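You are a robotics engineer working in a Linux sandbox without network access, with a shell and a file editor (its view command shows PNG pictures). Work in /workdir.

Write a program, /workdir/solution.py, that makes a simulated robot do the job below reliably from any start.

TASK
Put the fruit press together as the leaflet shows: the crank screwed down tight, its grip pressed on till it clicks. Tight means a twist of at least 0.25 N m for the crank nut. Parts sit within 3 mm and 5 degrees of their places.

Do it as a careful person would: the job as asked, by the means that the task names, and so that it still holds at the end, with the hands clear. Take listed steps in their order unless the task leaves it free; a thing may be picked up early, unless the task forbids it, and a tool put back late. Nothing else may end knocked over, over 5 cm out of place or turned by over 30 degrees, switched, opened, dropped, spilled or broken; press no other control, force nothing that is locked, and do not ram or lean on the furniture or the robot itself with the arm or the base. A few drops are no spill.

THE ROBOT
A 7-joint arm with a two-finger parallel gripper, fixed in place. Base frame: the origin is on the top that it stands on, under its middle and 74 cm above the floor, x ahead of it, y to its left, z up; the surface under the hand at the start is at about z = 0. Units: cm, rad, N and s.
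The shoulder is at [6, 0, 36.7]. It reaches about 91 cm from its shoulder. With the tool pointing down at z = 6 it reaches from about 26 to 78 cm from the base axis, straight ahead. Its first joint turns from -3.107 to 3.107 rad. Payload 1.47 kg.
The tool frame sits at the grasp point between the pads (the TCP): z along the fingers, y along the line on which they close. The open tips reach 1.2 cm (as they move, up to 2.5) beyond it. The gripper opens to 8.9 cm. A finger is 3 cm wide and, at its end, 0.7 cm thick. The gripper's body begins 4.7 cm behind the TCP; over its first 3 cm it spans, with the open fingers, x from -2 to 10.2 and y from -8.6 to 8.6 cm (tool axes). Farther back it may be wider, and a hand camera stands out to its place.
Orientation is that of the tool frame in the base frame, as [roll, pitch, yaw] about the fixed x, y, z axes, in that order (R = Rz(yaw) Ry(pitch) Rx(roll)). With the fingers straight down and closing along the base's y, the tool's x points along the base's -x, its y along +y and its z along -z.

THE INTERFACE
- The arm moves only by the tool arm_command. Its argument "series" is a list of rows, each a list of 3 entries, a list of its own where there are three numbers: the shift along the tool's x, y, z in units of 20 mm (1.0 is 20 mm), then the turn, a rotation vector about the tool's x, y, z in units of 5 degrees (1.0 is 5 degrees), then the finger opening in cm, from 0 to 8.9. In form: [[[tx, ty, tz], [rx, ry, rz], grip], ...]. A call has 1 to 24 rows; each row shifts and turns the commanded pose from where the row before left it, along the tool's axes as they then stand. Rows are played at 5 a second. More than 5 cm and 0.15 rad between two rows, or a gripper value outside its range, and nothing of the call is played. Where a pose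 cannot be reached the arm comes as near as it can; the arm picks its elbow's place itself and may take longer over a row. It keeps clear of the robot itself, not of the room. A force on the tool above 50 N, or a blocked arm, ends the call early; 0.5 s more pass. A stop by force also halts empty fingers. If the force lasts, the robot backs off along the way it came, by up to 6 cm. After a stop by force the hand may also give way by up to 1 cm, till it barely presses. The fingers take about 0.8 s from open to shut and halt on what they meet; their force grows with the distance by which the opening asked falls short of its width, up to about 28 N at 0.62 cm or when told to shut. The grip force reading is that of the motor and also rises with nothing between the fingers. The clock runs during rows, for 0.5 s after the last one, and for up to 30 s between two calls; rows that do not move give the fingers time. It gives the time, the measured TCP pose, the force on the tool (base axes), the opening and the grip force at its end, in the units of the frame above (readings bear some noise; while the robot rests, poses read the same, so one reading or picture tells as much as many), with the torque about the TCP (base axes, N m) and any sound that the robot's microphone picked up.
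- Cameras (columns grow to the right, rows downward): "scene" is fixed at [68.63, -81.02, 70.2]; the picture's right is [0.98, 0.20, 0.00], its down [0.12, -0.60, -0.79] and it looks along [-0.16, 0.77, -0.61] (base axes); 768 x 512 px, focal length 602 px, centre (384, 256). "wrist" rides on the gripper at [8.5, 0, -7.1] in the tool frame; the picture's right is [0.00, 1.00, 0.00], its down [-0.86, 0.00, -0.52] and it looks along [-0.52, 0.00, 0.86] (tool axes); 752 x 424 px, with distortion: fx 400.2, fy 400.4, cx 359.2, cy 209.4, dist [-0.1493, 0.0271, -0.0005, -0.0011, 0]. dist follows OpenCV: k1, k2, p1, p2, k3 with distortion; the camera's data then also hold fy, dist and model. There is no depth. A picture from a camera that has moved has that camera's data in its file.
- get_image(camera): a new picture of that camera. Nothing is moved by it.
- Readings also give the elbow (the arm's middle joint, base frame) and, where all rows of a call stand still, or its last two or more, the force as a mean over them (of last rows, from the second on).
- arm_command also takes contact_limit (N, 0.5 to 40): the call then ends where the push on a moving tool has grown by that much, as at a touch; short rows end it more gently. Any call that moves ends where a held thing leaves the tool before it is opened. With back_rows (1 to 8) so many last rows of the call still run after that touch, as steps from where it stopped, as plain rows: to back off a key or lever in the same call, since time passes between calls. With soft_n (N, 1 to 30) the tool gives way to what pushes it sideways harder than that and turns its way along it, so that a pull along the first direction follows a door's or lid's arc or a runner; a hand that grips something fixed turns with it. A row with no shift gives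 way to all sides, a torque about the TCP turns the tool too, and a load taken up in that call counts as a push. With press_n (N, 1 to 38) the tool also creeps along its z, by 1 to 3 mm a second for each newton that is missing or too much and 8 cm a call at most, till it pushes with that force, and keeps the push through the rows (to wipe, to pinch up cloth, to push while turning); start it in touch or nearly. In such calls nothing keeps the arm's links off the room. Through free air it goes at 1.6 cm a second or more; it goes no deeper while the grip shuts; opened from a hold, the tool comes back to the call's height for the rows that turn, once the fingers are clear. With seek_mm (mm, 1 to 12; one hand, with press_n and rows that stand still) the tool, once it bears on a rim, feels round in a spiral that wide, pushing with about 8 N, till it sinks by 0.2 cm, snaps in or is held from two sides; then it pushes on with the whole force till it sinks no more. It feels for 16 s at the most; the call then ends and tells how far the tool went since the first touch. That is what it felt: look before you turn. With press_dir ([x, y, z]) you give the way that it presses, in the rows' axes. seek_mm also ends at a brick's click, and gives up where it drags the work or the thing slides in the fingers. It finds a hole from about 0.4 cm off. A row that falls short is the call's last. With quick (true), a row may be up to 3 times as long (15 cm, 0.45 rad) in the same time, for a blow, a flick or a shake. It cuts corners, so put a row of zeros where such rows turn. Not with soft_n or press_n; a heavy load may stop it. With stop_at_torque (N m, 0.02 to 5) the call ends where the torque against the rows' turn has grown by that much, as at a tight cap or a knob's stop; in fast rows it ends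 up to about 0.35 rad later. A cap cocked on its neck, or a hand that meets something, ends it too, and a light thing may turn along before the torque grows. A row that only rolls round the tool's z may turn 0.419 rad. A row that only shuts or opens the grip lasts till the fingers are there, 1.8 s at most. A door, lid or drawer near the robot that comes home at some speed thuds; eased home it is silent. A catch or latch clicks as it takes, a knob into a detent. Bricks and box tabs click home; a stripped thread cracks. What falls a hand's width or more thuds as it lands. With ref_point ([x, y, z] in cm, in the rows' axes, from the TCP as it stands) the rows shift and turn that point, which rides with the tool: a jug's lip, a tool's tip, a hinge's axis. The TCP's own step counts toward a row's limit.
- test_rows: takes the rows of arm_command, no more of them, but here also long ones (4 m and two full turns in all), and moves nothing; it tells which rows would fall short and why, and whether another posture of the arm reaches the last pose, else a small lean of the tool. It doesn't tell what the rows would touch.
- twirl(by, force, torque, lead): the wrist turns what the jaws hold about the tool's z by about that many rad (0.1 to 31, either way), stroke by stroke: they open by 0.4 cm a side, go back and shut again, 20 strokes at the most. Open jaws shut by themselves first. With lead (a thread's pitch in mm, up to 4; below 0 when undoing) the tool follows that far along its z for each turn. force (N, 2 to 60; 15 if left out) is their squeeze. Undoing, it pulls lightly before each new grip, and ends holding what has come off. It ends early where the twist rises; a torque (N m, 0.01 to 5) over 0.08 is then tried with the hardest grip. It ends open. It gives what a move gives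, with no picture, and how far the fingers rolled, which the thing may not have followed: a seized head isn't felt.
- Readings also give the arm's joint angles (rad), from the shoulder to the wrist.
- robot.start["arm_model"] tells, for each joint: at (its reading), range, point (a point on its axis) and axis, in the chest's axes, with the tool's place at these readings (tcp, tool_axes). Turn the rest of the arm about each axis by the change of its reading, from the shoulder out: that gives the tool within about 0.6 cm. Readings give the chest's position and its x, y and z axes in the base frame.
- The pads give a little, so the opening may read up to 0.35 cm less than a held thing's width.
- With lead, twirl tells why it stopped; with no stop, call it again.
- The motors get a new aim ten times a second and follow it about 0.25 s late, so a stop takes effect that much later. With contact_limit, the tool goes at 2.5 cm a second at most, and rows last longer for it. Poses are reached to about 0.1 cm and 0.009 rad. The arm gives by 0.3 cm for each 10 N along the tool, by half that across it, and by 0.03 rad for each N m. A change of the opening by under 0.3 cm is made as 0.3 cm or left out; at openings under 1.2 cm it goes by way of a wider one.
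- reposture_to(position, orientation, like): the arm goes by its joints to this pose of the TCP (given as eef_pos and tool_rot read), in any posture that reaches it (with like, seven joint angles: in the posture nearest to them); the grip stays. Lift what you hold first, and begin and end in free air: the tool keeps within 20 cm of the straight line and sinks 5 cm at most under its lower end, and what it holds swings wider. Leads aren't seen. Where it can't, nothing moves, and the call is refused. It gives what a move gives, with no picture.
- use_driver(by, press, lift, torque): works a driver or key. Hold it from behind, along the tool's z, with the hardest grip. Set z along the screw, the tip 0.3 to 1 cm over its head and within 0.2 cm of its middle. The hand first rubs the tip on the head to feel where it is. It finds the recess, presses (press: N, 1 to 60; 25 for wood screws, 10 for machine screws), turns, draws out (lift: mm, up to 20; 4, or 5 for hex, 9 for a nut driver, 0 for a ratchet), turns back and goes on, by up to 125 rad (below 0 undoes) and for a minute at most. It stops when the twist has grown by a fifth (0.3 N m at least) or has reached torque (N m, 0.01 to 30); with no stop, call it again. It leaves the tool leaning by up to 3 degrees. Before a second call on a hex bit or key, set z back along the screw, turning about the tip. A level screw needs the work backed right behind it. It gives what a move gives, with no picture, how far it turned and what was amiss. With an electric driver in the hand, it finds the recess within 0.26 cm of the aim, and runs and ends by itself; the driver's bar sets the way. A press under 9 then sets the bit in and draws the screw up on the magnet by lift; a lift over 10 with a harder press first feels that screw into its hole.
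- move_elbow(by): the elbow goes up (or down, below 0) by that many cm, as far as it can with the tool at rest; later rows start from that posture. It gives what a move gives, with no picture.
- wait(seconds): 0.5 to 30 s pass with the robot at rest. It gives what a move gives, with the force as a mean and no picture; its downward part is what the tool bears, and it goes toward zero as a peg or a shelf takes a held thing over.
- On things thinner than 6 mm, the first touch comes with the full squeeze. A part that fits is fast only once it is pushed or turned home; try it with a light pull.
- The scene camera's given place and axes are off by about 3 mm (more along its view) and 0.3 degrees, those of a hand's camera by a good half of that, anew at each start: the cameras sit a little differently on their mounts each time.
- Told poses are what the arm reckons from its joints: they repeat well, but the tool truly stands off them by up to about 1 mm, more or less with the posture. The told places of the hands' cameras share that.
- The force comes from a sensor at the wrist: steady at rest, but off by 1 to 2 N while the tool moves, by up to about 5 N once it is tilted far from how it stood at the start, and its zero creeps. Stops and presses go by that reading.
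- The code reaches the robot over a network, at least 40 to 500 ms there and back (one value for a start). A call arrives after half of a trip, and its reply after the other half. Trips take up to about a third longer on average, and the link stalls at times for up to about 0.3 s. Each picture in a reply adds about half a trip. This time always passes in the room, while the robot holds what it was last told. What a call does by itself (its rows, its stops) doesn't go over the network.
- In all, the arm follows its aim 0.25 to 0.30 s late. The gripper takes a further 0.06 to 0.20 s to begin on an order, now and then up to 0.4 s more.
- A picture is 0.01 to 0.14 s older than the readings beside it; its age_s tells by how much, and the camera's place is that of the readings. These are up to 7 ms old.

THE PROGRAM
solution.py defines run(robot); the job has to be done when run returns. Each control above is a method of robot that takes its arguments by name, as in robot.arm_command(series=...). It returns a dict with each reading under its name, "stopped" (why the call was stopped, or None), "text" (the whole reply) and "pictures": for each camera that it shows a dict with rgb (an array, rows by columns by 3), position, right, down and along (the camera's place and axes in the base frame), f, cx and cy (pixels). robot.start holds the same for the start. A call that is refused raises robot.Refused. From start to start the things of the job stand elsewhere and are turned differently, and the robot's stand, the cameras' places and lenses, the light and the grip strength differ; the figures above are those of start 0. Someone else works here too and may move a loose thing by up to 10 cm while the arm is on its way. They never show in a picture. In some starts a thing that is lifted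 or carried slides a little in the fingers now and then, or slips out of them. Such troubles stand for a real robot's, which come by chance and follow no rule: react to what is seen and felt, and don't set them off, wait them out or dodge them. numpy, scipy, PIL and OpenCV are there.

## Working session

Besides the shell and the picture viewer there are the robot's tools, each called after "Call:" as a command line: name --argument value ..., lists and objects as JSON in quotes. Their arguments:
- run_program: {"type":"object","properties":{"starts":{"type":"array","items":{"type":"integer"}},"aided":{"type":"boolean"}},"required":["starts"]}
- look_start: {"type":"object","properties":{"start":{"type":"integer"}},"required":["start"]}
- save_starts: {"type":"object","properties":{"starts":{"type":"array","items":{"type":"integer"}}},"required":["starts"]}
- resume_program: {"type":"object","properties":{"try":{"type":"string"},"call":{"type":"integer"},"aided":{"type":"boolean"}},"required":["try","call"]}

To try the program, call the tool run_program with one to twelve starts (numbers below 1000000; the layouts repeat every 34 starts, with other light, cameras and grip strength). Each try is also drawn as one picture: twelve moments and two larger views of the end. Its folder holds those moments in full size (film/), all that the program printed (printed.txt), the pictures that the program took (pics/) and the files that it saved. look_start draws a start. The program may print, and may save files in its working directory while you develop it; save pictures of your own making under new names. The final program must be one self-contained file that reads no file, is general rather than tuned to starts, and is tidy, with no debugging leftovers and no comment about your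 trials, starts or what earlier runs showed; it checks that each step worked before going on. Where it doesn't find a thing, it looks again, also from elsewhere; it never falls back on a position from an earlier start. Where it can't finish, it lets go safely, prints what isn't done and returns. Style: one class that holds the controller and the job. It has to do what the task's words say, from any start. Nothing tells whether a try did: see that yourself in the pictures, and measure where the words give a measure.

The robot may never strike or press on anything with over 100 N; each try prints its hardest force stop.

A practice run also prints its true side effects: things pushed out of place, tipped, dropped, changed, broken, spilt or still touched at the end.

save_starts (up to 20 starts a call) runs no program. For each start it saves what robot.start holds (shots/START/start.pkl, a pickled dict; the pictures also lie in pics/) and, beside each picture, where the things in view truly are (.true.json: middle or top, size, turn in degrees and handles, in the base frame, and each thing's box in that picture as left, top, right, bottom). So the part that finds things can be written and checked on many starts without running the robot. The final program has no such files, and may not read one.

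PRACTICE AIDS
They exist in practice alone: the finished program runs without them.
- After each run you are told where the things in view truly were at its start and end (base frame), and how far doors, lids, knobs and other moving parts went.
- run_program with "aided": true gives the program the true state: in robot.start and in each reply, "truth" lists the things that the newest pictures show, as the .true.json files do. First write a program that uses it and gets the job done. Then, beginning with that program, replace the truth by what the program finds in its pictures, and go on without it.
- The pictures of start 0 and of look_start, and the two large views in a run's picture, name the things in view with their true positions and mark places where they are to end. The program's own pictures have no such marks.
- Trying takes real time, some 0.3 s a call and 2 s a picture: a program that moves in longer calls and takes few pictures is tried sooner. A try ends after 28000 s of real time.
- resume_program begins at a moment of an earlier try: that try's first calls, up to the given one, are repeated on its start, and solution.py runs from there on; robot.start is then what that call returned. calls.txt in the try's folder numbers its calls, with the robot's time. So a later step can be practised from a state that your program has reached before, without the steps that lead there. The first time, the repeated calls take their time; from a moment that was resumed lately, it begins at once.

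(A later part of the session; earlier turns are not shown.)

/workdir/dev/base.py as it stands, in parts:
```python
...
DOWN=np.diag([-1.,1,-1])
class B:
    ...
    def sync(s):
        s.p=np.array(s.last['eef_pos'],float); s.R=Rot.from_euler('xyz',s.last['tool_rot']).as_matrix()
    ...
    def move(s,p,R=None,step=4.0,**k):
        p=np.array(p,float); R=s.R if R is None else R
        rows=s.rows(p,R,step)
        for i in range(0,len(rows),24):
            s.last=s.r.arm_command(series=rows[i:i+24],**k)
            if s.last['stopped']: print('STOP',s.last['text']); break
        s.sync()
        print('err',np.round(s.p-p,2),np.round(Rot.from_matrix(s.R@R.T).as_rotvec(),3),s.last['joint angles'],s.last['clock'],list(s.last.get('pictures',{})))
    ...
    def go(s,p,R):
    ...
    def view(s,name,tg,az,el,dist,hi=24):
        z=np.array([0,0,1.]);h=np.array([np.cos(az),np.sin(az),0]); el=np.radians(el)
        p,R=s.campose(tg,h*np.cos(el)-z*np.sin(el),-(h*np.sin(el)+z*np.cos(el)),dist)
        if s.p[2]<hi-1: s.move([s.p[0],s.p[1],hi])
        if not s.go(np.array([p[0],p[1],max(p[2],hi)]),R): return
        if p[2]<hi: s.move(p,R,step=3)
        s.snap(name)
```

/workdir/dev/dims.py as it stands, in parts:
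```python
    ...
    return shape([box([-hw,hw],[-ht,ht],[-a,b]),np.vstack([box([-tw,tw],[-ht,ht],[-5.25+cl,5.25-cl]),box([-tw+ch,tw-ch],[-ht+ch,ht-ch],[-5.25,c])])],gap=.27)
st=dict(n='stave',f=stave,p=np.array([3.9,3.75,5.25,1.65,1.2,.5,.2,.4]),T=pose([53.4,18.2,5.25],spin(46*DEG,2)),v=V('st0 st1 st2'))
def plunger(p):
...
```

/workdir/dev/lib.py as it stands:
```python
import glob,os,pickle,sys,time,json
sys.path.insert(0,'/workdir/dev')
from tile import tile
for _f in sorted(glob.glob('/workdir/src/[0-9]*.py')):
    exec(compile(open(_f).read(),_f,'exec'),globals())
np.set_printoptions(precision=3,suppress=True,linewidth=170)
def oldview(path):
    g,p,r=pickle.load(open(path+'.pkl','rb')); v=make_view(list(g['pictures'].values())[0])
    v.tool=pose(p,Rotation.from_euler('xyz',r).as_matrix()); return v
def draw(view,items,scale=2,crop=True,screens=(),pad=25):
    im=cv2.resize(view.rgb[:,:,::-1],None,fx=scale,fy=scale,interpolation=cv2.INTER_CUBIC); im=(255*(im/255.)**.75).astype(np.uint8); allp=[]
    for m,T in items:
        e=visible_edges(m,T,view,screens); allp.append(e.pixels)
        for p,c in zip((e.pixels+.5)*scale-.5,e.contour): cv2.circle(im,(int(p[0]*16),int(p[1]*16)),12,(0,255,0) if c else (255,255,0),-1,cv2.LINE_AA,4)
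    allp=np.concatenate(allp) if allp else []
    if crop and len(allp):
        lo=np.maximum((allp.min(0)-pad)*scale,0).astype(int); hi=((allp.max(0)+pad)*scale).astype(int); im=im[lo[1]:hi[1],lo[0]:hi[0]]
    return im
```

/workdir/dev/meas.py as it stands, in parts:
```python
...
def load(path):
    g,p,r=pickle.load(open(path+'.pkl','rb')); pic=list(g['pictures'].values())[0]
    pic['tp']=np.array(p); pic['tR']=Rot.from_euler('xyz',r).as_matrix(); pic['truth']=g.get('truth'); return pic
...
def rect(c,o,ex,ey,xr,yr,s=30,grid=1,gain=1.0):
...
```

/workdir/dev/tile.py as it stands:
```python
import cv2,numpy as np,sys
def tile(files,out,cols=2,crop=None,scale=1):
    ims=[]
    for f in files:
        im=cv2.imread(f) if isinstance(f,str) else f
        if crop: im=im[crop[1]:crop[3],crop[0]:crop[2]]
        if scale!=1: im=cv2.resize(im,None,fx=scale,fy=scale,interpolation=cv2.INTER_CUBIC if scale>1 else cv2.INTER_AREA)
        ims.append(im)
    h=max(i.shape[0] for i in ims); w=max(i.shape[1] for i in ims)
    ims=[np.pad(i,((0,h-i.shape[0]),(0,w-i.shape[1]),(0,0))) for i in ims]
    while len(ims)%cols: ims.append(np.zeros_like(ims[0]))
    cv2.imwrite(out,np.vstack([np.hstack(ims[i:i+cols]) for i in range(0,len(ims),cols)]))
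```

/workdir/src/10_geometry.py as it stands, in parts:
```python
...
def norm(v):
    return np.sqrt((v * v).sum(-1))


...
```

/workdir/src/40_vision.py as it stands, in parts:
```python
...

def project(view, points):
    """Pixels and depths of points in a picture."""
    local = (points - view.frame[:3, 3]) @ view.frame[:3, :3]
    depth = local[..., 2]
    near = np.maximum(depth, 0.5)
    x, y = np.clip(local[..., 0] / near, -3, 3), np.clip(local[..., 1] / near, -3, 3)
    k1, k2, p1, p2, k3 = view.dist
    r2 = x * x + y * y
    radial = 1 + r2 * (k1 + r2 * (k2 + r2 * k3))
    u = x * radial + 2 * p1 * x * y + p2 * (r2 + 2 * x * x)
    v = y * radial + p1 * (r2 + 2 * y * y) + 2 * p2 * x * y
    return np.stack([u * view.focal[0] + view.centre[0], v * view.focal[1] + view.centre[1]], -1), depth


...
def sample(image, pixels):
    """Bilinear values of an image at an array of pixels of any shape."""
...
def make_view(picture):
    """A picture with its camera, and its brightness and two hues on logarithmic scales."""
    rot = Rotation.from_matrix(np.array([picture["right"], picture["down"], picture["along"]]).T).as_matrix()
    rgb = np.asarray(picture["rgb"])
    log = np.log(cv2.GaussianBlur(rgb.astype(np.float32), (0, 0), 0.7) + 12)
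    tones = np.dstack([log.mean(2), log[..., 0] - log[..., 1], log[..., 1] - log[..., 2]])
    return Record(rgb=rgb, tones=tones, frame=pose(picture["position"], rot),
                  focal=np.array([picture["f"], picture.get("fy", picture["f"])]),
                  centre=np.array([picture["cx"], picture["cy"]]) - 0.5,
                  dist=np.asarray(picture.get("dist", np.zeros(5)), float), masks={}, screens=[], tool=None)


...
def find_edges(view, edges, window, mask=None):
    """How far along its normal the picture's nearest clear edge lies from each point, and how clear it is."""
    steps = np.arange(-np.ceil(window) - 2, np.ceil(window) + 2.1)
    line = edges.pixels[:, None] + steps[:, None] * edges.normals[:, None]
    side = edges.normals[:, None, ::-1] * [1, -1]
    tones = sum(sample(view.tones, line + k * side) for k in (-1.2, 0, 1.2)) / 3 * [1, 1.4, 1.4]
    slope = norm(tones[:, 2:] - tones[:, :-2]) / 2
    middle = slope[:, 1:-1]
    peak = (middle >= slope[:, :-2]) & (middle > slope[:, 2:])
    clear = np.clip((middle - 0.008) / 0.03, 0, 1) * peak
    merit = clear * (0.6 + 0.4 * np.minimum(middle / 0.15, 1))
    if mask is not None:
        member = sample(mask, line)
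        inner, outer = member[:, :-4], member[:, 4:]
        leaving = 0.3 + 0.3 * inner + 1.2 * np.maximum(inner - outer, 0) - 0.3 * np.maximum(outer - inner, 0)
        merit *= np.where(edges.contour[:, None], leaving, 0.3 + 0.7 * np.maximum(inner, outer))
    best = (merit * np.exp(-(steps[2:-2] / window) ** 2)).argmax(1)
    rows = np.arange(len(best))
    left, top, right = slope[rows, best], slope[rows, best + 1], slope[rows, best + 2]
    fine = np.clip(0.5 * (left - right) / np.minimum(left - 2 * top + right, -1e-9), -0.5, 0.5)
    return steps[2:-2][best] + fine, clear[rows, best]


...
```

View /workdir/dev/a.png

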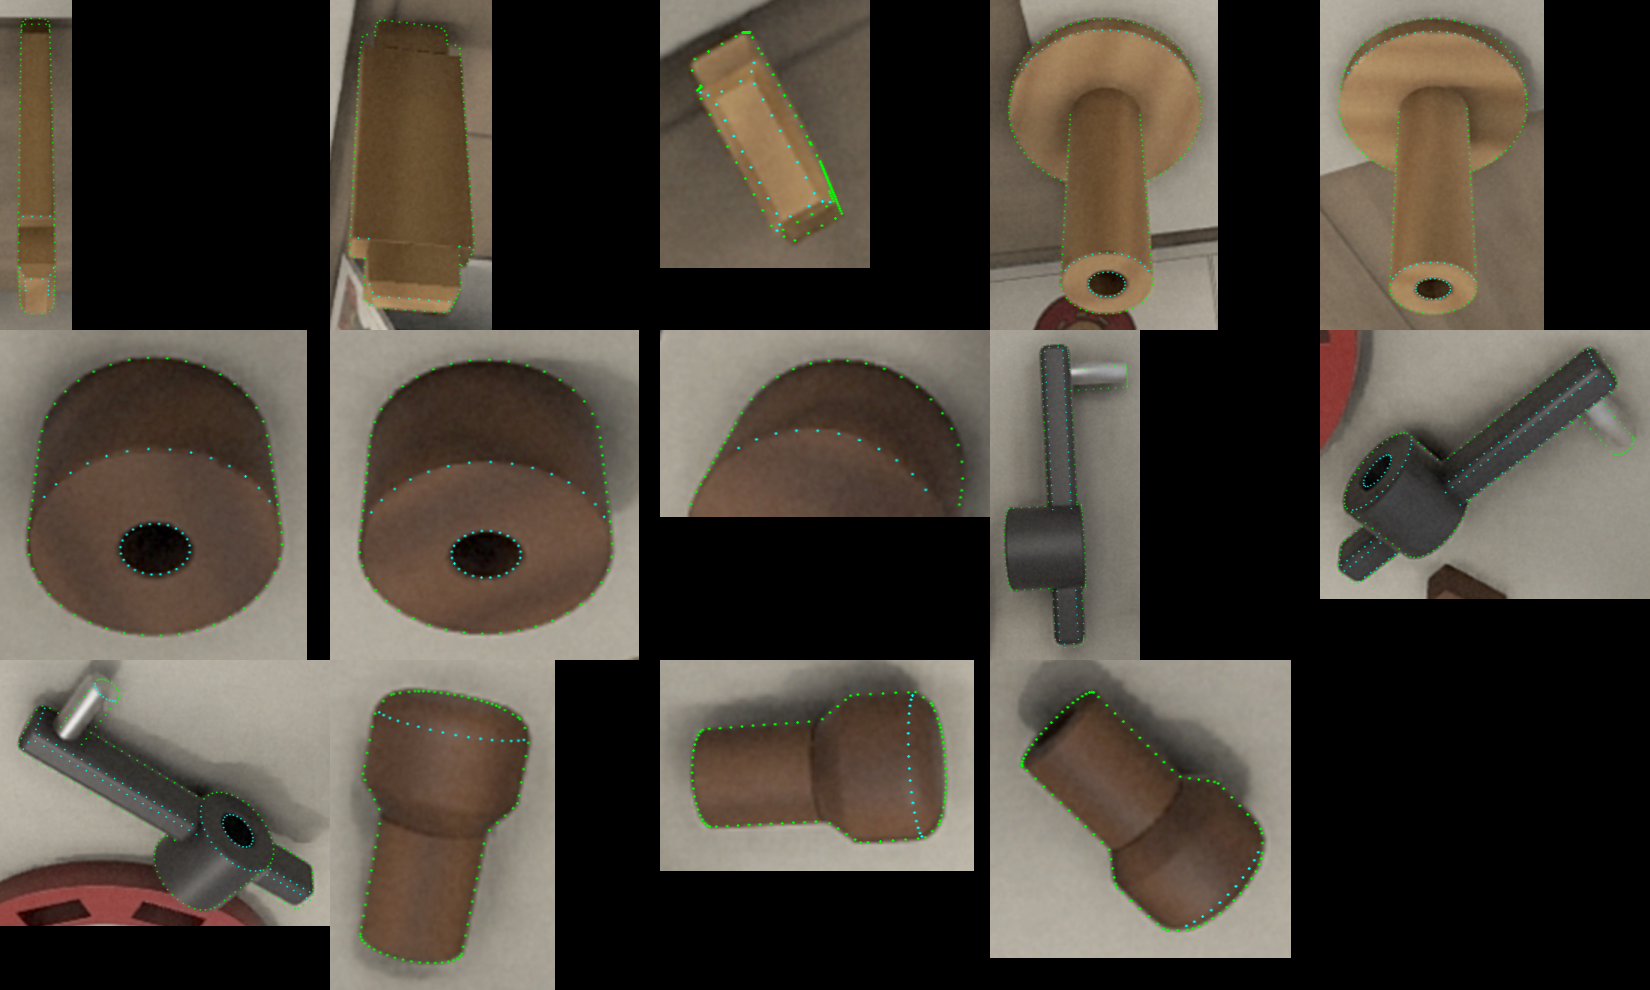

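```bash
cd /workdir/dev; python3 - <<'E'
import re
s=open('../src/40_vision.py').read()
s=s.replace('''    tones = sum(sample(view.tones, line + k * side) for k in (-1.2, 0, 1.2)) / 3 * [1, 1.4, 1.4]
    slope = norm(tones[:, 2:] - tones[:, :-2]) / 2
    middle = slope[:, 1:-1]
    peak = (middle >= slope[:, :-2]) & (middle > slope[:, 2:])
    clear = np.clip((middle - 0.008) / 0.03, 0, 1) * peak
    merit = clear * (0.6 + 0.4 * np.minimum(middle / 0.15, 1))
''','''    light = sum(sample(view.light, line + k * side) for k in (-1.2, 0, 1.2)) / 3
    slope = norm((light[:, 2:] - light[:, :-2]) @ TONES * [1, 1.4, 1.4]) / 2
    middle = slope[:, 1:-1]
    peak = (middle >= slope[:, :-2]) & (middle > slope[:, 2:])
    contrast = middle / (light[:, 2:-2].mean(2) + 0.03) / GAMMA
    clear = np.clip((contrast - 0.008) / 0.03, 0, 1) * peak
    merit = clear * (0.6 + 0.4 * np.minimum(contrast / 0.15, 1))
''')
s=s.replace('''    log = np.log(cv2.GaussianBlur(rgb.astype(np.float32), (0, 0), 0.7) + 12)
    tones = np.dstack([log.mean(2), log[..., 0] - log[..., 1], log[..., 1] - log[..., 2]])
    return Record(rgb=rgb, tones=tones,''','''    light = cv2.GaussianBlur((rgb.astype(np.float32) / 255) ** GAMMA, (0, 0), 0.7)
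    return Record(rgb=rgb, light=light,''')
s=s.replace('''

def project(''','''
GAMMA = float(__import__("os").environ.get("G", 1.0))
TONES = np.array([[1 / 3, 1, 0], [1 / 3, -1, 1], [1 / 3, 0, -1]], np.float32)


def project(''',1)
open('../src/40_vision.py','w').write(s)
s=open('dims.py').read()
s=s.replace("p=np.array([3.9,3.75,5.25","p=np.array([3.75,3.75,5.25")
open('dims.py','w').write(s)
E
for g in 1.0 1.5 2.2; do echo G=$g; G=$g python3 dims.py | grep -v "^rms.*xx" | awk 'NR==1 || !/^rms/'; done
python3 - <<'E'
from meas import *
d='../runs/005_start3/'
def h(a): a=np.radians(a); return np.array([np.cos(a),np.sin(a),0])
ims=[]
for n,c,y in (('st00',[39.9,36.6,2.4],-177),('st10',[39.9,36.6,2.4],-177),('st20',[48.4,40,2.4],-166),('st30',[34.1,51.9,2.4],93)):
    ims.append(rect(load(d+n),c,h(y+90),h(y),(-6,6),(-2.2,2.2),60,grid=.5,gain=.9))
tile(ims,'a.png',2)
E
```

```text
G=1.0
rms 0.27986801718231924 he [ 0.242 -0.008 -0.174 -0.001 -0.002  0.002]
pan [ 5.477  2.472  1.074  4.538  6.864  9.155  9.713  0.159 14.14   0.594] [42.362 -0.015  6.313] [ 0.002 -0.    -0.789]
ring [5.479 2.554 1.164 4.541 6.862] [ 54.332 -18.421   2.443] [ 0.002  0.001 -0.788]
stave [3.701 3.629 5.182 1.627 1.189 0.489 0.186 0.416] [53.279 18.103  5.2  ] [-0.004  0.004  0.798]
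plunger [ 4.319  1.07   1.576 11.057  0.667] [ 76.733 -21.065   1.359] [-0.001  0.002 -0.05 ]
spacer [2.37  2.887 0.678] [ 63.765 -26.371   1.308] [-0.005  0.002  0.01 ]
nut [ 1.444  2.539 -3.351  7.053  0.761  1.44   2.376  5.898  0.384  4.398  0.625] [ 59.941 -11.886   2.786] [0.727 1.629 1.604]
grip [0.886 2.128 1.291 2.719 3.803 1.116 4.126] [29.386 11.23   2.126] [ 1.404 -0.034 -0.214]
G=1.5
rms 0.28090232448746233 he [ 0.249 -0.007 -0.171 -0.001 -0.002  0.002]
pan [ 5.477  2.492  1.094  4.544  6.857  9.161  9.713  0.17  14.141  0.591] [42.363 -0.016  6.309] [ 0.002 -0.    -0.789]
ring [5.479 2.571 1.179 4.544 6.864] [ 54.33  -18.42    2.448] [ 0.002  0.001 -0.788]
stave [3.667 3.654 5.204 1.635 1.187 0.491 0.188 0.395] [53.279 18.098  5.172] [-0.005  0.003  0.799]
plunger [ 4.314  1.1    1.578 11.081  0.682] [ 76.728 -21.066   1.334] [-0.001  0.001 -0.039]
spacer [2.374 2.898 0.693] [ 63.764 -26.371   1.296] [-0.004  0.003  0.011]
nut [ 1.468  2.525 -3.363  7.068  0.683  1.41   2.415  5.922  0.405  4.378  0.648] [ 59.932 -11.89    2.862] [0.755 1.674 1.569]
grip [0.89  2.13  1.294 2.712 3.924 1.018 4.177] [29.406 11.238  2.16 ] [ 1.423 -0.05  -0.207]
G=2.2
rms 0.2950078151764433 he [ 0.255 -0.005 -0.167 -0.001 -0.002  0.002]
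pan [ 5.477  2.517  1.119  4.552  6.849  9.17   9.715  0.183 14.14   0.588] [42.363 -0.016  6.305] [ 0.002 -0.    -0.789]
ring [5.478 2.591 1.196 4.545 6.868] [ 54.328 -18.419   2.454] [ 0.001  0.001 -0.788]
stave [3.632 3.68  5.227 1.638 1.192 0.492 0.193 0.377] [53.282 18.095  5.143] [-0.006  0.002  0.8  ]
plunger [ 4.307  1.133  1.58  11.112  0.7  ] [ 76.726 -21.066   1.303] [-0.001  0.001 -0.035]
spacer [2.378 2.909 0.71 ] [ 63.759 -26.371   1.284] [-0.004  0.006  0.011]
nut [ 1.468  2.538 -3.363  7.076  0.689  1.415  2.428  6.083  0.315  4.415  0.665] [ 59.925 -11.892   2.851] [0.753 1.672 1.569]
grip [0.897 2.134 1.301 2.711 3.925 1.022 4.184] [29.408 11.239  2.151] [ 1.397 -0.265  0.042]
```

View /workdir/dev/a.png

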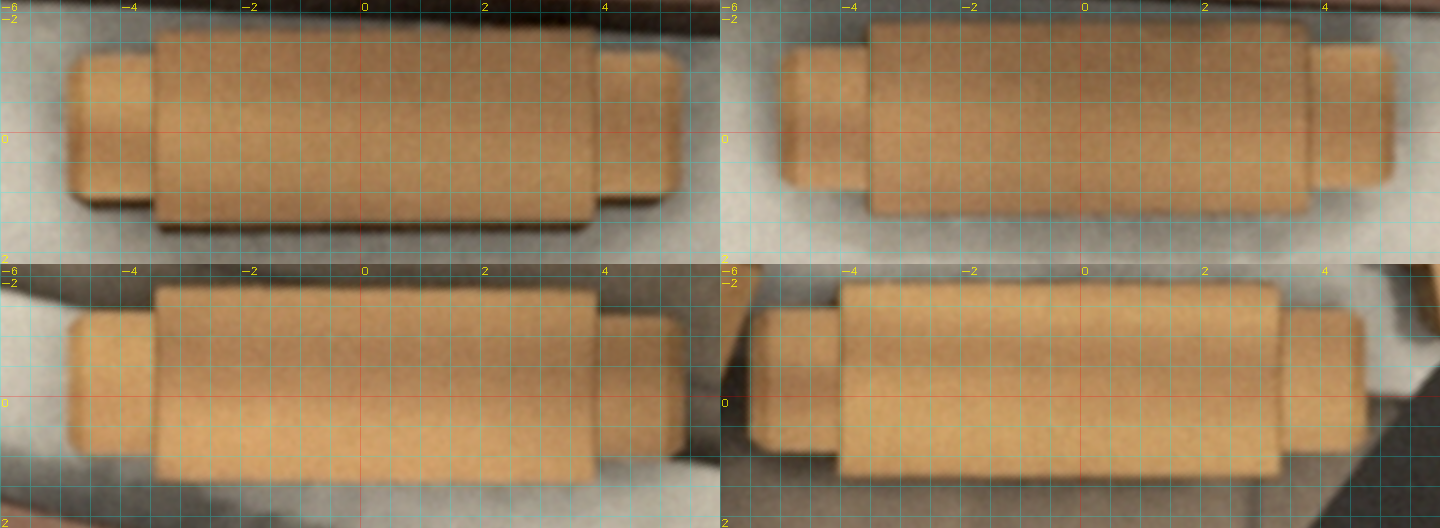

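```bash
cd /workdir/dev; sed -i '/^GAMMA = /d; s/ \/ GAMMA$//; s/cv2.GaussianBlur((rgb.astype(np.float32) \/ 255) \*\* GAMMA, /cv2.GaussianBlur(rgb.astype(np.float32) \/ 255, /' ../src/40_vision.py
cat > truth.py <<'E'
import json,numpy as np
def board_of(s):
    t=json.load(open(f'/workdir/shots/{s}/pics/000_scene.true.json'))['things']+json.load(open(f'/workdir/shots/{s}/pics/000_wrist.true.json'))['things']
    for x in t:
        for n,off in (('press pan',1.3),('fruit press board',-2.5)):
            if x['name']==n:
                a=np.radians(x['yaw']); return np.array(x['centre'][:2])+off*np.array([-np.sin(a),np.cos(a)]),a
    return None,None
E
python3 - <<'E'
from meas import *
from truth import *
import pickle
z=np.array([0,0,1.]);u=np.array([0,-1,0.]);v=np.array([1,0,0.])
c=load('../runs/005_start3/pan0'); c2=load('../runs/005_start3/st10')
a=rect(c2,[30,10,3.1],u,-v,(-43,-10),(-19,4),22)
b=rect(c,[30,10,2.85],u,-v,(12,45),(-19,4),22)
ims=[a,b]
for s in (21,22):
    p=pickle.load(open(f'../shots/{s}/start.pkl','rb'))['pictures']['scene']
    ims.append(rect(p,[0,0,10],[1,0,0],[0,-1,0],(-35,31),(-23,23),11,grid=2,gain=.6))
tile(ims,'a.png',2)
for s in range(34):
    o,a=board_of(s)
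    if o is None: print(s,'?',end='; '); continue
    R=np.array([[np.cos(a),-np.sin(a)],[np.sin(a),np.cos(a)]])
    t=json.load(open(f'/workdir/shots/{s}/pics/000_scene.true.json'))['things']+json.load(open(f'/workdir/shots/{s}/pics/000_wrist.true.json'))['things']
    L=[(np.round((np.array(x['centre'][:2])-o)@R,1),x['yaw']-np.degrees(a)) for x in t if 'leaflet' in x['name']]
    print(s,np.round(o,1),np.degrees(a),'base',np.round((np.array([6,0])-o)@R,1),L[:1],end='; ')
E
```

```text
0 [42.4  0. ] -45.0 base [-25.7 -25.8] []; 1 [42.4  0. ] -45.0 base [-25.7 -25.8] []; 2 [42.4  0. ] -45.0 base [-25.7 -25.8] []; 3 [30. 10.] -90.0 base [ 10. -24.] []; 4 ?; 5 [ 30. -35.] -90.0 base [-35. -24.] []; 6 [42.4 -0. ] -135.0 base [ 25.7 -25.8] [(array([25.5, 30. ]), np.float64(-1.0))]; 7 [42.4  0. ] -45.0 base [-25.7 -25.8] []; 8 [ 30. -30.] -90.0 base [-30. -24.] []; 9 [ 30. -30.] -90.0 base [-30. -24.] []; 10 [ 40. -30.] -180.0 base [ 34. -30.] []; 11 [42.4  0. ] -45.0 base [-25.7 -25.8] []; 12 [45. 25.] 0.0 base [-39. -25.] []; 13 ?; 14 [ 49.5 -14.2] -45.0 base [-40.8 -20.7] []; 15 [ 49.5 -14.2] -45.0 base [-40.8 -20.7] []; 16 ?; 17 [ 30. -20.] -90.0 base [-20. -24.] []; 18 [42.4  0. ] -45.0 base [-25.7 -25.8] []; 19 [ 30. -30.] -90.0 base [-30. -24.] []; 20 ?; 21 ?; 22 [ 30. -10.] -90.0 base [-10. -24.] []; 23 [45.9 -3.6] -45.0 base [-30.8 -25.7] []; 24 [35.3 -7. ] -135.0 base [ 15.8 -25.7] [(array([28. , 29.5]), np.float64(0.0))]; 25 ?; 26 [ 30. -30.] -90.0 base [-30. -24.] []; 27 [42.4  0. ] -45.0 base [-25.7 -25.8] []; 28 [ 30. -40.] -90.0 base [-40. -24.] []; 29 [42.4 -0. ] -135.0 base [ 25.7 -25.8] [(array([27.9, 29.5]), np.float64(0.0))]; 30 [30. 30.] -90.0 base [ 30. -24.] []; 31 [30. 30.] -90.0 base [ 30. -24.] [(array([29.2, 30.3]), np.float64(0.0))]; 32 ?; 33 [ 30.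 -30.] -90.0 base [-30. -24.] []; 
```

View /workdir/dev/a.png

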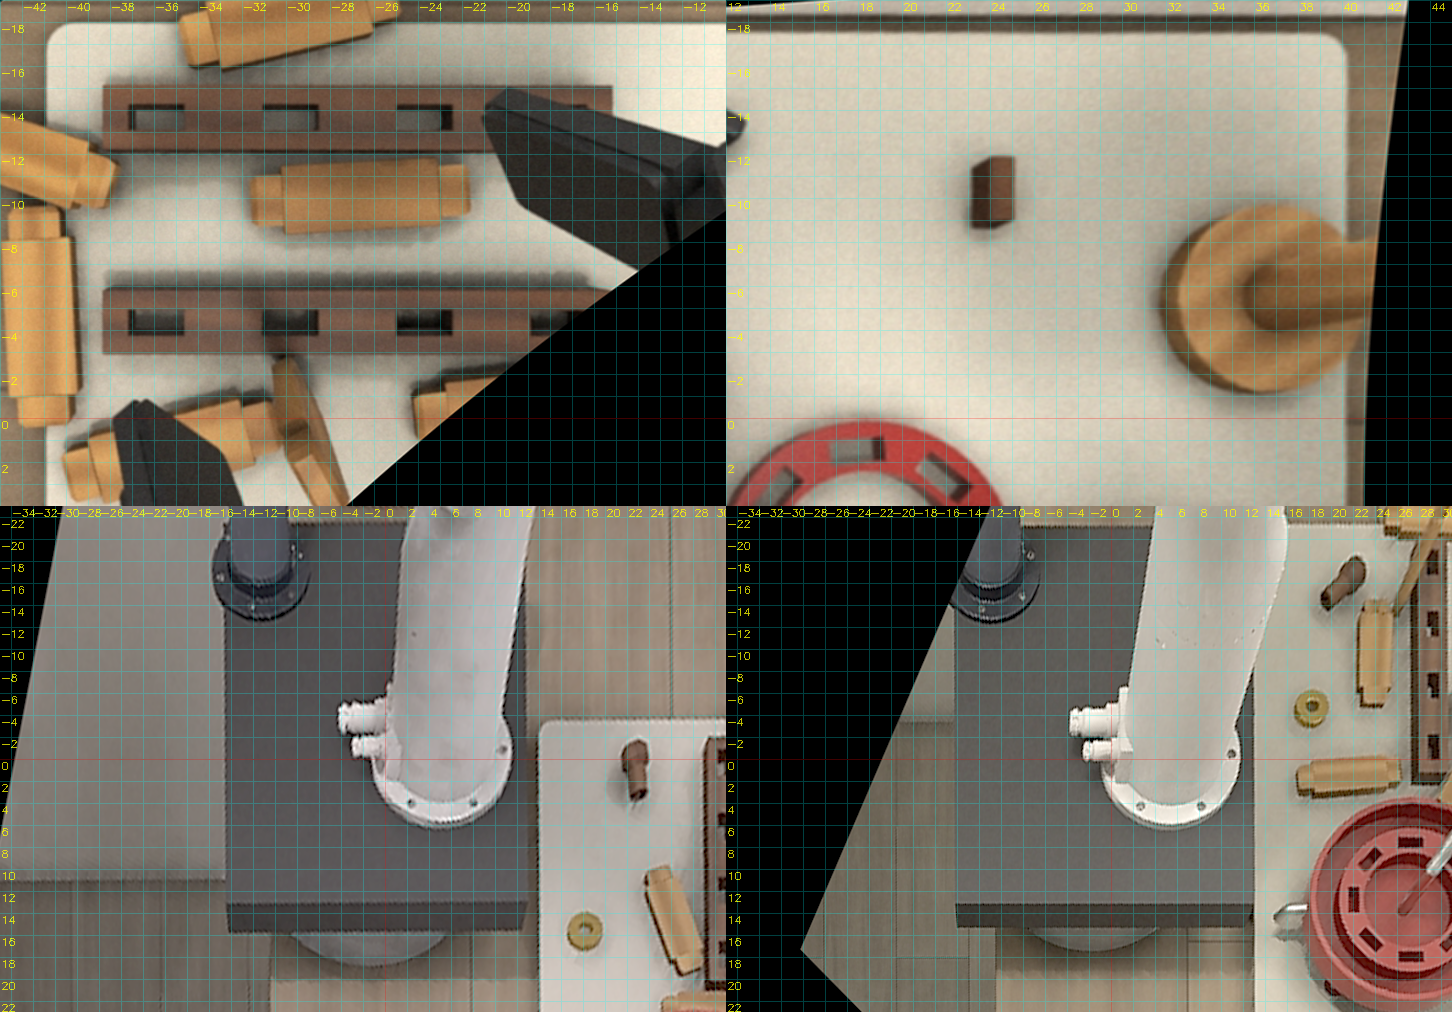

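```bash
cd /workdir; cat dev/base.py dev/kin0.py > solution.py; cat >> solution.py <<'E'
def run(robot):
    b=B(robot)
    def P(tag):
        l=b.last; print(tag,l['eef_pos'],np.round(Rot.from_matrix(Rot.from_euler('xyz',l['tool_rot']).as_matrix()@DOWN.T).as_rotvec(),4),l['wrist_force'],l['moment'],l['clock'],l['stopped'])
    def cmd(t,r=(0,0,0),n=1,g=8.9,**k):
        b.last=robot.arm_command(series=[[[x/2 for x in t],[float(np.degrees(x)/5) for x in r],g]]*n,**k)
    b.go(np.array([50,-12,25.]),DOWN); P('go')
    cmd((0,0,0),n=3); P('still')
    cmd((0,2,0),n=3); P('y+6')
    cmd((0,0,0),n=3); P('still')
    for i in range(4): cmd((0,.03,0)); P('y+.03')
    for i in range(5): cmd((0,-.03,0)); P('y-.03')
    for i in range(3): cmd((.05,0,0)); P('x-.05')
    for i in range(3): cmd((0,0,0),(0.004,0,0)); P('rx')
    cmd((0,-2,0),n=3); P('y-6')
    cmd((0,-.2,0),n=3); P('y-.6')
    b.last=robot.wait(seconds=2); P('wait')
    b.sync(); b.grip=0
    b.move([42.43,0,26],DOWN); P('over')
    cmd((0,0,.2),n=24,g=0,contact_limit=3); P('touch'); print(b.last['text'])
    cmd((0,0,0),n=3,g=0); P('still')
    cmd((0,0,-.1),n=1,g=0); P('up.1')
    cmd((0,0,-.1),n=1,g=0); P('up.1')
    cmd((0,0,-.1),n=1,g=0); P('up.1')
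    cmd((0,0,-.3),n=1,g=0); P('up.3')
    cmd((0,0,.05),n=24,g=0,contact_limit=2); P('touch')
    cmd((0,0,-1),n=4,g=0); b.sync()
    b.move([52,-4,26]); b.move([52,-4,9]); 
    b.move([56,2,9]); b.move([56,2,4.5]); P('over board')
    cmd((0,0,.05),n=24,g=0,contact_limit=2); P('touch board')
    cmd((0,0,0),n=3,g=0); P('still')
    cmd((0,0,-2),n=12,g=0); b.sync()
    for tgt in ([20,0,28],[22,5,12],[6,-22,15]):
        rows=b.rows(np.array(tgt,float),DOWN,100,3)
        r=robot.test_rows(series=rows); print({k:v for k,v in r.items() if k not in('pictures','truth')})
E
```

```text
(no output)
```

Call:
run_program --starts '[1]'

```text
start 1: the program ran to its end; ended at 53 s after 41 calls; force stops 0; side effects: none; picture: runs/007_start1/film.png
truly, at the start (base frame, cm): oak stave middle [28.9, 30.4, 3.6], turned -41.0 degrees; oak stave middle [29.1, 17.9, 3.6], turned 140.0 degrees; oak stave middle [25.9, 39.8, 1.9], turned -112.0 degrees; oak stave middle [19.9, 38.7, 5.3], turned -128.0 degrees; oak stave middle [13.4, 29.8, 1.9], turned 135.0 degrees; oak stave middle [22.6, 31.0, 1.9], turned -126.0 degrees; oak stave middle [38.3, 14.2, 1.9], turned 35.0 degrees; oak stave middle [53.4, 18.2, 5.3], turned 46.0 degrees; slotted ring middle [54.5, -18.4, 2.0], turned -45.0 degrees; pressing plunger middle [76.9, -21.0, 7.0], turned 22.0 degrees; spacer block middle [63.9, -26.3, 2.9], turned 51.0 degrees; thrust washer middle [15.8, 8.6, 1.8], turned -32.0 degrees; crank nut middle [60.7, -9.0, 2.7], turned 126.0 degrees; crank grip middle [29.2, 9.3, 2.6], turned 154.0 degrees; press pan middle [41.5, -0.9, 11.1], turned -45.0 degrees; fruit press board middle [44.2, 1.8, 1.6], turned -45.0 degrees
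truly, at the end (base frame, cm): oak stave middle [28.9, 30.4, 3.6], turned -41.0 degrees; oak stave middle [29.1, 17.9, 3.6], turned 140.0 degrees; oak stave middle [25.9, 39.8, 1.9], turned -112.0 degrees; oak stave middle [19.9, 38.7, 5.3], turned -128.0 degrees; oak stave middle [13.4, 29.8, 1.9], turned 135.0 degrees; oak stave middle [22.6, 31.0, 1.9], turned -126.0 degrees; oak stave middle [38.3, 14.2, 1.9], turned 35.0 degrees; oak stave middle [53.4, 18.2, 5.3], turned 46.0 degrees; slotted ring middle [54.5, -18.4, 2.0], turned -45.0 degrees; pressing plunger middle [76.9, -21.0, 7.0], turned 22.0 degrees; spacer block middle [63.9, -26.3, 2.9], turned 51.0 degrees; thrust washer middle [15.8, 8.6, 1.8], turned -32.0 degrees; crank nut middle [60.7, -9.0, 2.7], turned 126.0 degrees; crank grip middle [29.2, 9.3, 2.6], turned 154.0 degrees; press pan middle [41.5, -0.9, 11.1], turned -45.0 degrees; fruit press board middle [44.2, 1.8, 1.6], turned -45.0 degrees
-0.0036] [0.0, -0.1, 0.2] [0.01, 0.01, 0.0] 32.1 None
up.1 [42.5, 0.06, 23.52] [ 0.0006 -0.     -0.0036] [-0.1, -0.1, -0.1] [0.01, -0.02, -0.01] 32.9 None
up.1 [42.48, 0.06, 23.63] [ 0.0006 -0.     -0.0036] [-0.3, 0.0, 0.0] [-0.01, -0.05, 0.0] 33.7 None
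up.3 [42.47, 0.07, 23.93] [ 0.0016 -0.     -0.0056] [0.2, 0.0, -0.4] [-0.01, 0.03, 0.0] 34.5 None
touch [42.46, 0.01, 23.34] [ 0.0006 -0.     -0.0036] [-0.2, 0.3, 0.5] [-0.05, 0.0, 0.0] 38.2 stopped in row 15: the force on the tool changed by as much as was asked; the commanded pose now lies on the row's line, as far along as the tool got
err [ 0.02 -0.03 -0.1 ] [ 0.001  0.006 -0.001] [1.278, 0.379, -1.45, 2.157, 0.456, 0.991, 2.719] 41.0 []
err [0.09 0.   0.06] [-0.002 -0.002  0.002] [0.817, 0.672, -0.878, 2.204, 0.878, 0.672, 2.449] 42.6 []
err [-0.09  0.   -0.09] [-0.003  0.002 -0.003] [0.862, 0.749, -0.84, 2.061, 0.857, 0.73, 2.611] 43.6 []
err [0.13 0.03 0.09] [ 0.004 -0.002  0.002] [0.785, 0.84, -0.738, 2.019, 0.944, 0.668, 2.559] 44.6 []
over board [56.13, 2.03, 4.59] [ 0.0004  0.002  -0.0036] [-0.2, -0.1, -0.2] [0.02, -0.03, 0.0] 44.6 None
touch board [56.09, 2.01, 3.87] [ 0.0004 -0.     -0.0036] [-0.2, -0.2, 0.3] [0.03, 0.0, 0.0] 48.7 stopped in row 17: the force on the tool changed by as much as was asked; the commanded pose now lies on the row's line, as far along as the tool got
still [56.1, 2.01, 3.87] [ 0.0004 -0.     -0.0036] [-0.2, -0.2, 0.2] [0.02, -0.02, 0.0] 49.9 None
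{'stopped': None, 'text': "would fall short: row 1 (row 1: the arm would meet the robot's body; short by 4.5 cm and 0.0 rad; no clear posture reaches the last pose from here; it does with the tool turned by [0.0, 0.524, 0.0] rad about the base axes)", 'would fall short': "row 1 (row 1: the arm would meet the robot's body; short by 4.5 cm and 0.0 rad; no clear posture reaches the last pose from here; it does with the tool turned by [0.0, 0.524, 0.0] rad about the base axes)"}
{'stopped': None, 'text': "would fall short: row 1 (row 1: the arm would meet the robot's body; short by 8.3 cm and 0.0 rad; no clear posture reaches the last pose from here; it does with the tool turned by [0.0, 0.262, 0.0] rad about the base axes)", 'would fall short': "row 1 (row 1: the arm would meet the robot's body; short by 8.3 cm and 0.0 rad; no clear posture reaches the last pose from here; it does with the tool turned by [0.0, 0.262, 0.0] rad about the base axes)"}
{'stopped': None, 'text': 'every row is in reach', 'every row is in reach': ''}
```

```bash
cd /workdir; head -48 runs/007_start1/printed.txt | cut -c1-170 | grep -vE "^(chest|elbow|clock|tool_rot|joint|eef|moment|wrist_f)"
```

```text
go [ 0.01 -0.07 -0.01] [ 0.004 -0.002  0.004] [ 1.07  0.25 -1.38  2.21  0.31  0.91  2.64] [-0.01 -0.    0.01 -0.   -0.   -0.   -0.  ] 4.0 None
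go [50.01, -12.07, 24.99] [ 0.0036 -0.002   0.0036] [-0.2, 0.2, -0.4] [-0.03, -0.02, -0.01] 4.0 None
still [50.0, -12.06, 24.98] [ 0.0056 -0.002   0.0036] [-0.1, 0.1, -0.5] [-0.03, -0.01, 0.0] 5.2 None
y+6 [49.96, -6.08, 24.95] [ 0.0036 -0.002   0.0016] [-0.2, -0.4, -0.4] [0.04, -0.03, 0.0] 6.5 None
still [49.99, -6.06, 24.97] [ 0.0056 -0.002   0.0036] [-0.3, -0.2, -0.4] [0.03, -0.05, 0.0] 7.7 None
y+.03 [49.99, -5.94, 24.96] [ 0.0056 -0.002   0.0036] [-0.1, -0.4, -0.4] [0.05, -0.02, -0.01] 8.5 None
y+.03 [49.99, -5.95, 24.96] [ 0.0056 -0.002   0.0036] [-0.1, -0.2, -0.3] [0.03, -0.01, -0.01] 9.3 None
y+.03 [49.99, -5.95, 24.96] [ 0.0056 -0.002   0.0036] [-0.2, -0.3, -0.3] [0.04, -0.04, -0.01] 10.1 None
y+.03 [50.02, -5.86, 24.98] [ 0.0056 -0.002   0.0036] [-0.1, -0.4, -0.4] [0.05, -0.02, 0.0] 10.9 None
y-.03 [50.02, -5.86, 24.98] [ 0.0056 -0.002   0.0036] [-0.1, -0.2, -0.2] [0.02, -0.02, 0.0] 11.8 None
y-.03 [49.99, -5.95, 24.97] [ 0.0056 -0.002   0.0036] [-0.2, 0.0, -0.2] [-0.01, -0.03, -0.01] 12.6 None
y-.03 [49.99, -5.94, 24.97] [ 0.0056 -0.002   0.0036] [-0.1, 0.0, -0.2] [0.0, -0.02, -0.01] 13.4 None
y-.03 [49.99, -5.94, 24.97] [ 0.0056 -0.002   0.0036] [0.0, 0.1, -0.2] [-0.01, 0.0, 0.0] 14.2 None
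y-.03 [49.99, -6.07, 24.97] [ 0.0056 -0.002   0.0036] [-0.2, 0.1, -0.1] [-0.01, -0.03, -0.01] 15.0 None
x-.05 [50.0, -6.06, 24.97] [ 0.0056 -0.002   0.0036] [0.0, 0.2, -0.1] [-0.03, 0.0, -0.01] 15.8 None
x-.05 [49.87, -6.03, 24.95] [ 0.0056 -0.002   0.0036] [-0.2, 0.3, -0.1] [-0.04, -0.03, 0.0] 16.6 None
x-.05 [49.87, -6.04, 24.95] [ 0.0056 -0.002   0.0036] [0.0, 0.3, -0.2] [-0.04, -0.01, -0.01] 17.4 None
rx [49.87, -6.04, 24.95] [-0.0036 -0.002   0.0036] [-0.1, -0.1, -0.2] [0.01, -0.02, -0.01] 18.2 None
rx [49.87, -6.03, 24.95] [-0.0036 -0.002   0.0036] [-0.2, 0.0, -0.2] [0.0, -0.04, 0.0] 19.0 None
rx [49.87, -6.03, 24.95] [-0.0136 -0.      0.0036] [0.0, 0.1, -0.1] [-0.02, 0.0, -0.01] 19.8 None
y-6 [49.8, -12.02, 25.03] [-0.0106  0.001   0.0036] [0.4, 0.0, -0.2] [0.01, 0.04, 0.0] 21.0 None
y-.6 [49.9, -12.64, 25.08] [-0.0136 -0.      0.0036] [-0.2, 0.2, 0.0] [-0.03, -0.04, 0.0] 22.2 None
wait [49.86, -12.64, 25.07] [-0.0126 -0.      0.0036] [-0.3, 0.1, 0.0] [-0.01, -0.04, 0.0] 24.8 None
err [-0.03  0.04  0.03] [ 0.001 -0.002 -0.006] [1.97, 0.6, -2.044, 2.485, 0.62, 1.049, 2.653] 26.4 []
over [42.4, 0.04, 26.03] [ 0.0006 -0.002  -0.0056] [-0.1, -0.2, -0.2] [0.04, -0.01, 0.0] 26.4 None
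touch [42.46, 0.06, 23.33] [ 0.0006 -0.     -0.0036] [-0.2, -0.1, 0.6] [0.02, 0.0, 0.0] 30.1 stopped in row 16: the force on the tool changed by as much as was asked; the
gripper_width: 0.0
grasp_force: 22.0
stopped in row 16: the force on the tool changed by as much as was asked; the commanded pose now lies on the row's line, as far along as the tool got
still [42.46, 0.06, 23.33] [ 0.0006 -0.     -0.0036] [-0.1, 0.1, 0.4] [0.0, -0.01, 0.0] 31.3 None
up.1 [42.49, 0.05, 23.43] [ 0.0006 -0.     -0.0036] [0.0, -0.1, 0.2] [0.01, 0.01, 0.0] 32.1 None
up.1 [42.5, 0.06, 23.52] [ 0.0006 -0.     -0.0036] [-0.1, -0.1, -0.1] [0.01, -0.02, -0.01] 32.9 None
up.1 [42.48, 0.06, 23.63] [ 0.0006 -0.     -0.0036] [-0.3, 0.0, 0.0] [-0.01, -0.05, 0.0] 33.7 None
up.3 [42.47, 0.07, 23.93] [ 0.0016 -0.     -0.0056] [0.2, 0.0, -0.4] [-0.01, 0.03, 0.0] 34.5 None
touch [42.46, 0.01, 23.34] [ 0.0006 -0.     -0.0036] [-0.2, 0.3, 0.5] [-0.05, 0.0, 0.0] 38.2 stopped in row 15: the force on the tool changed by as much as was asked; the
err [ 0.02 -0.03 -0.1 ] [ 0.001  0.006 -0.001] [1.278, 0.379, -1.45, 2.157, 0.456, 0.991, 2.719] 41.0 []
err [0.09 0.   0.06] [-0.002 -0.002  0.002] [0.817, 0.672, -0.878, 2.204, 0.878, 0.672, 2.449] 42.6 []
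err [-0.09  0.   -0.09] [-0.003  0.002 -0.003] [0.862, 0.749, -0.84, 2.061, 0.857, 0.73, 2.611] 43.6 []
```

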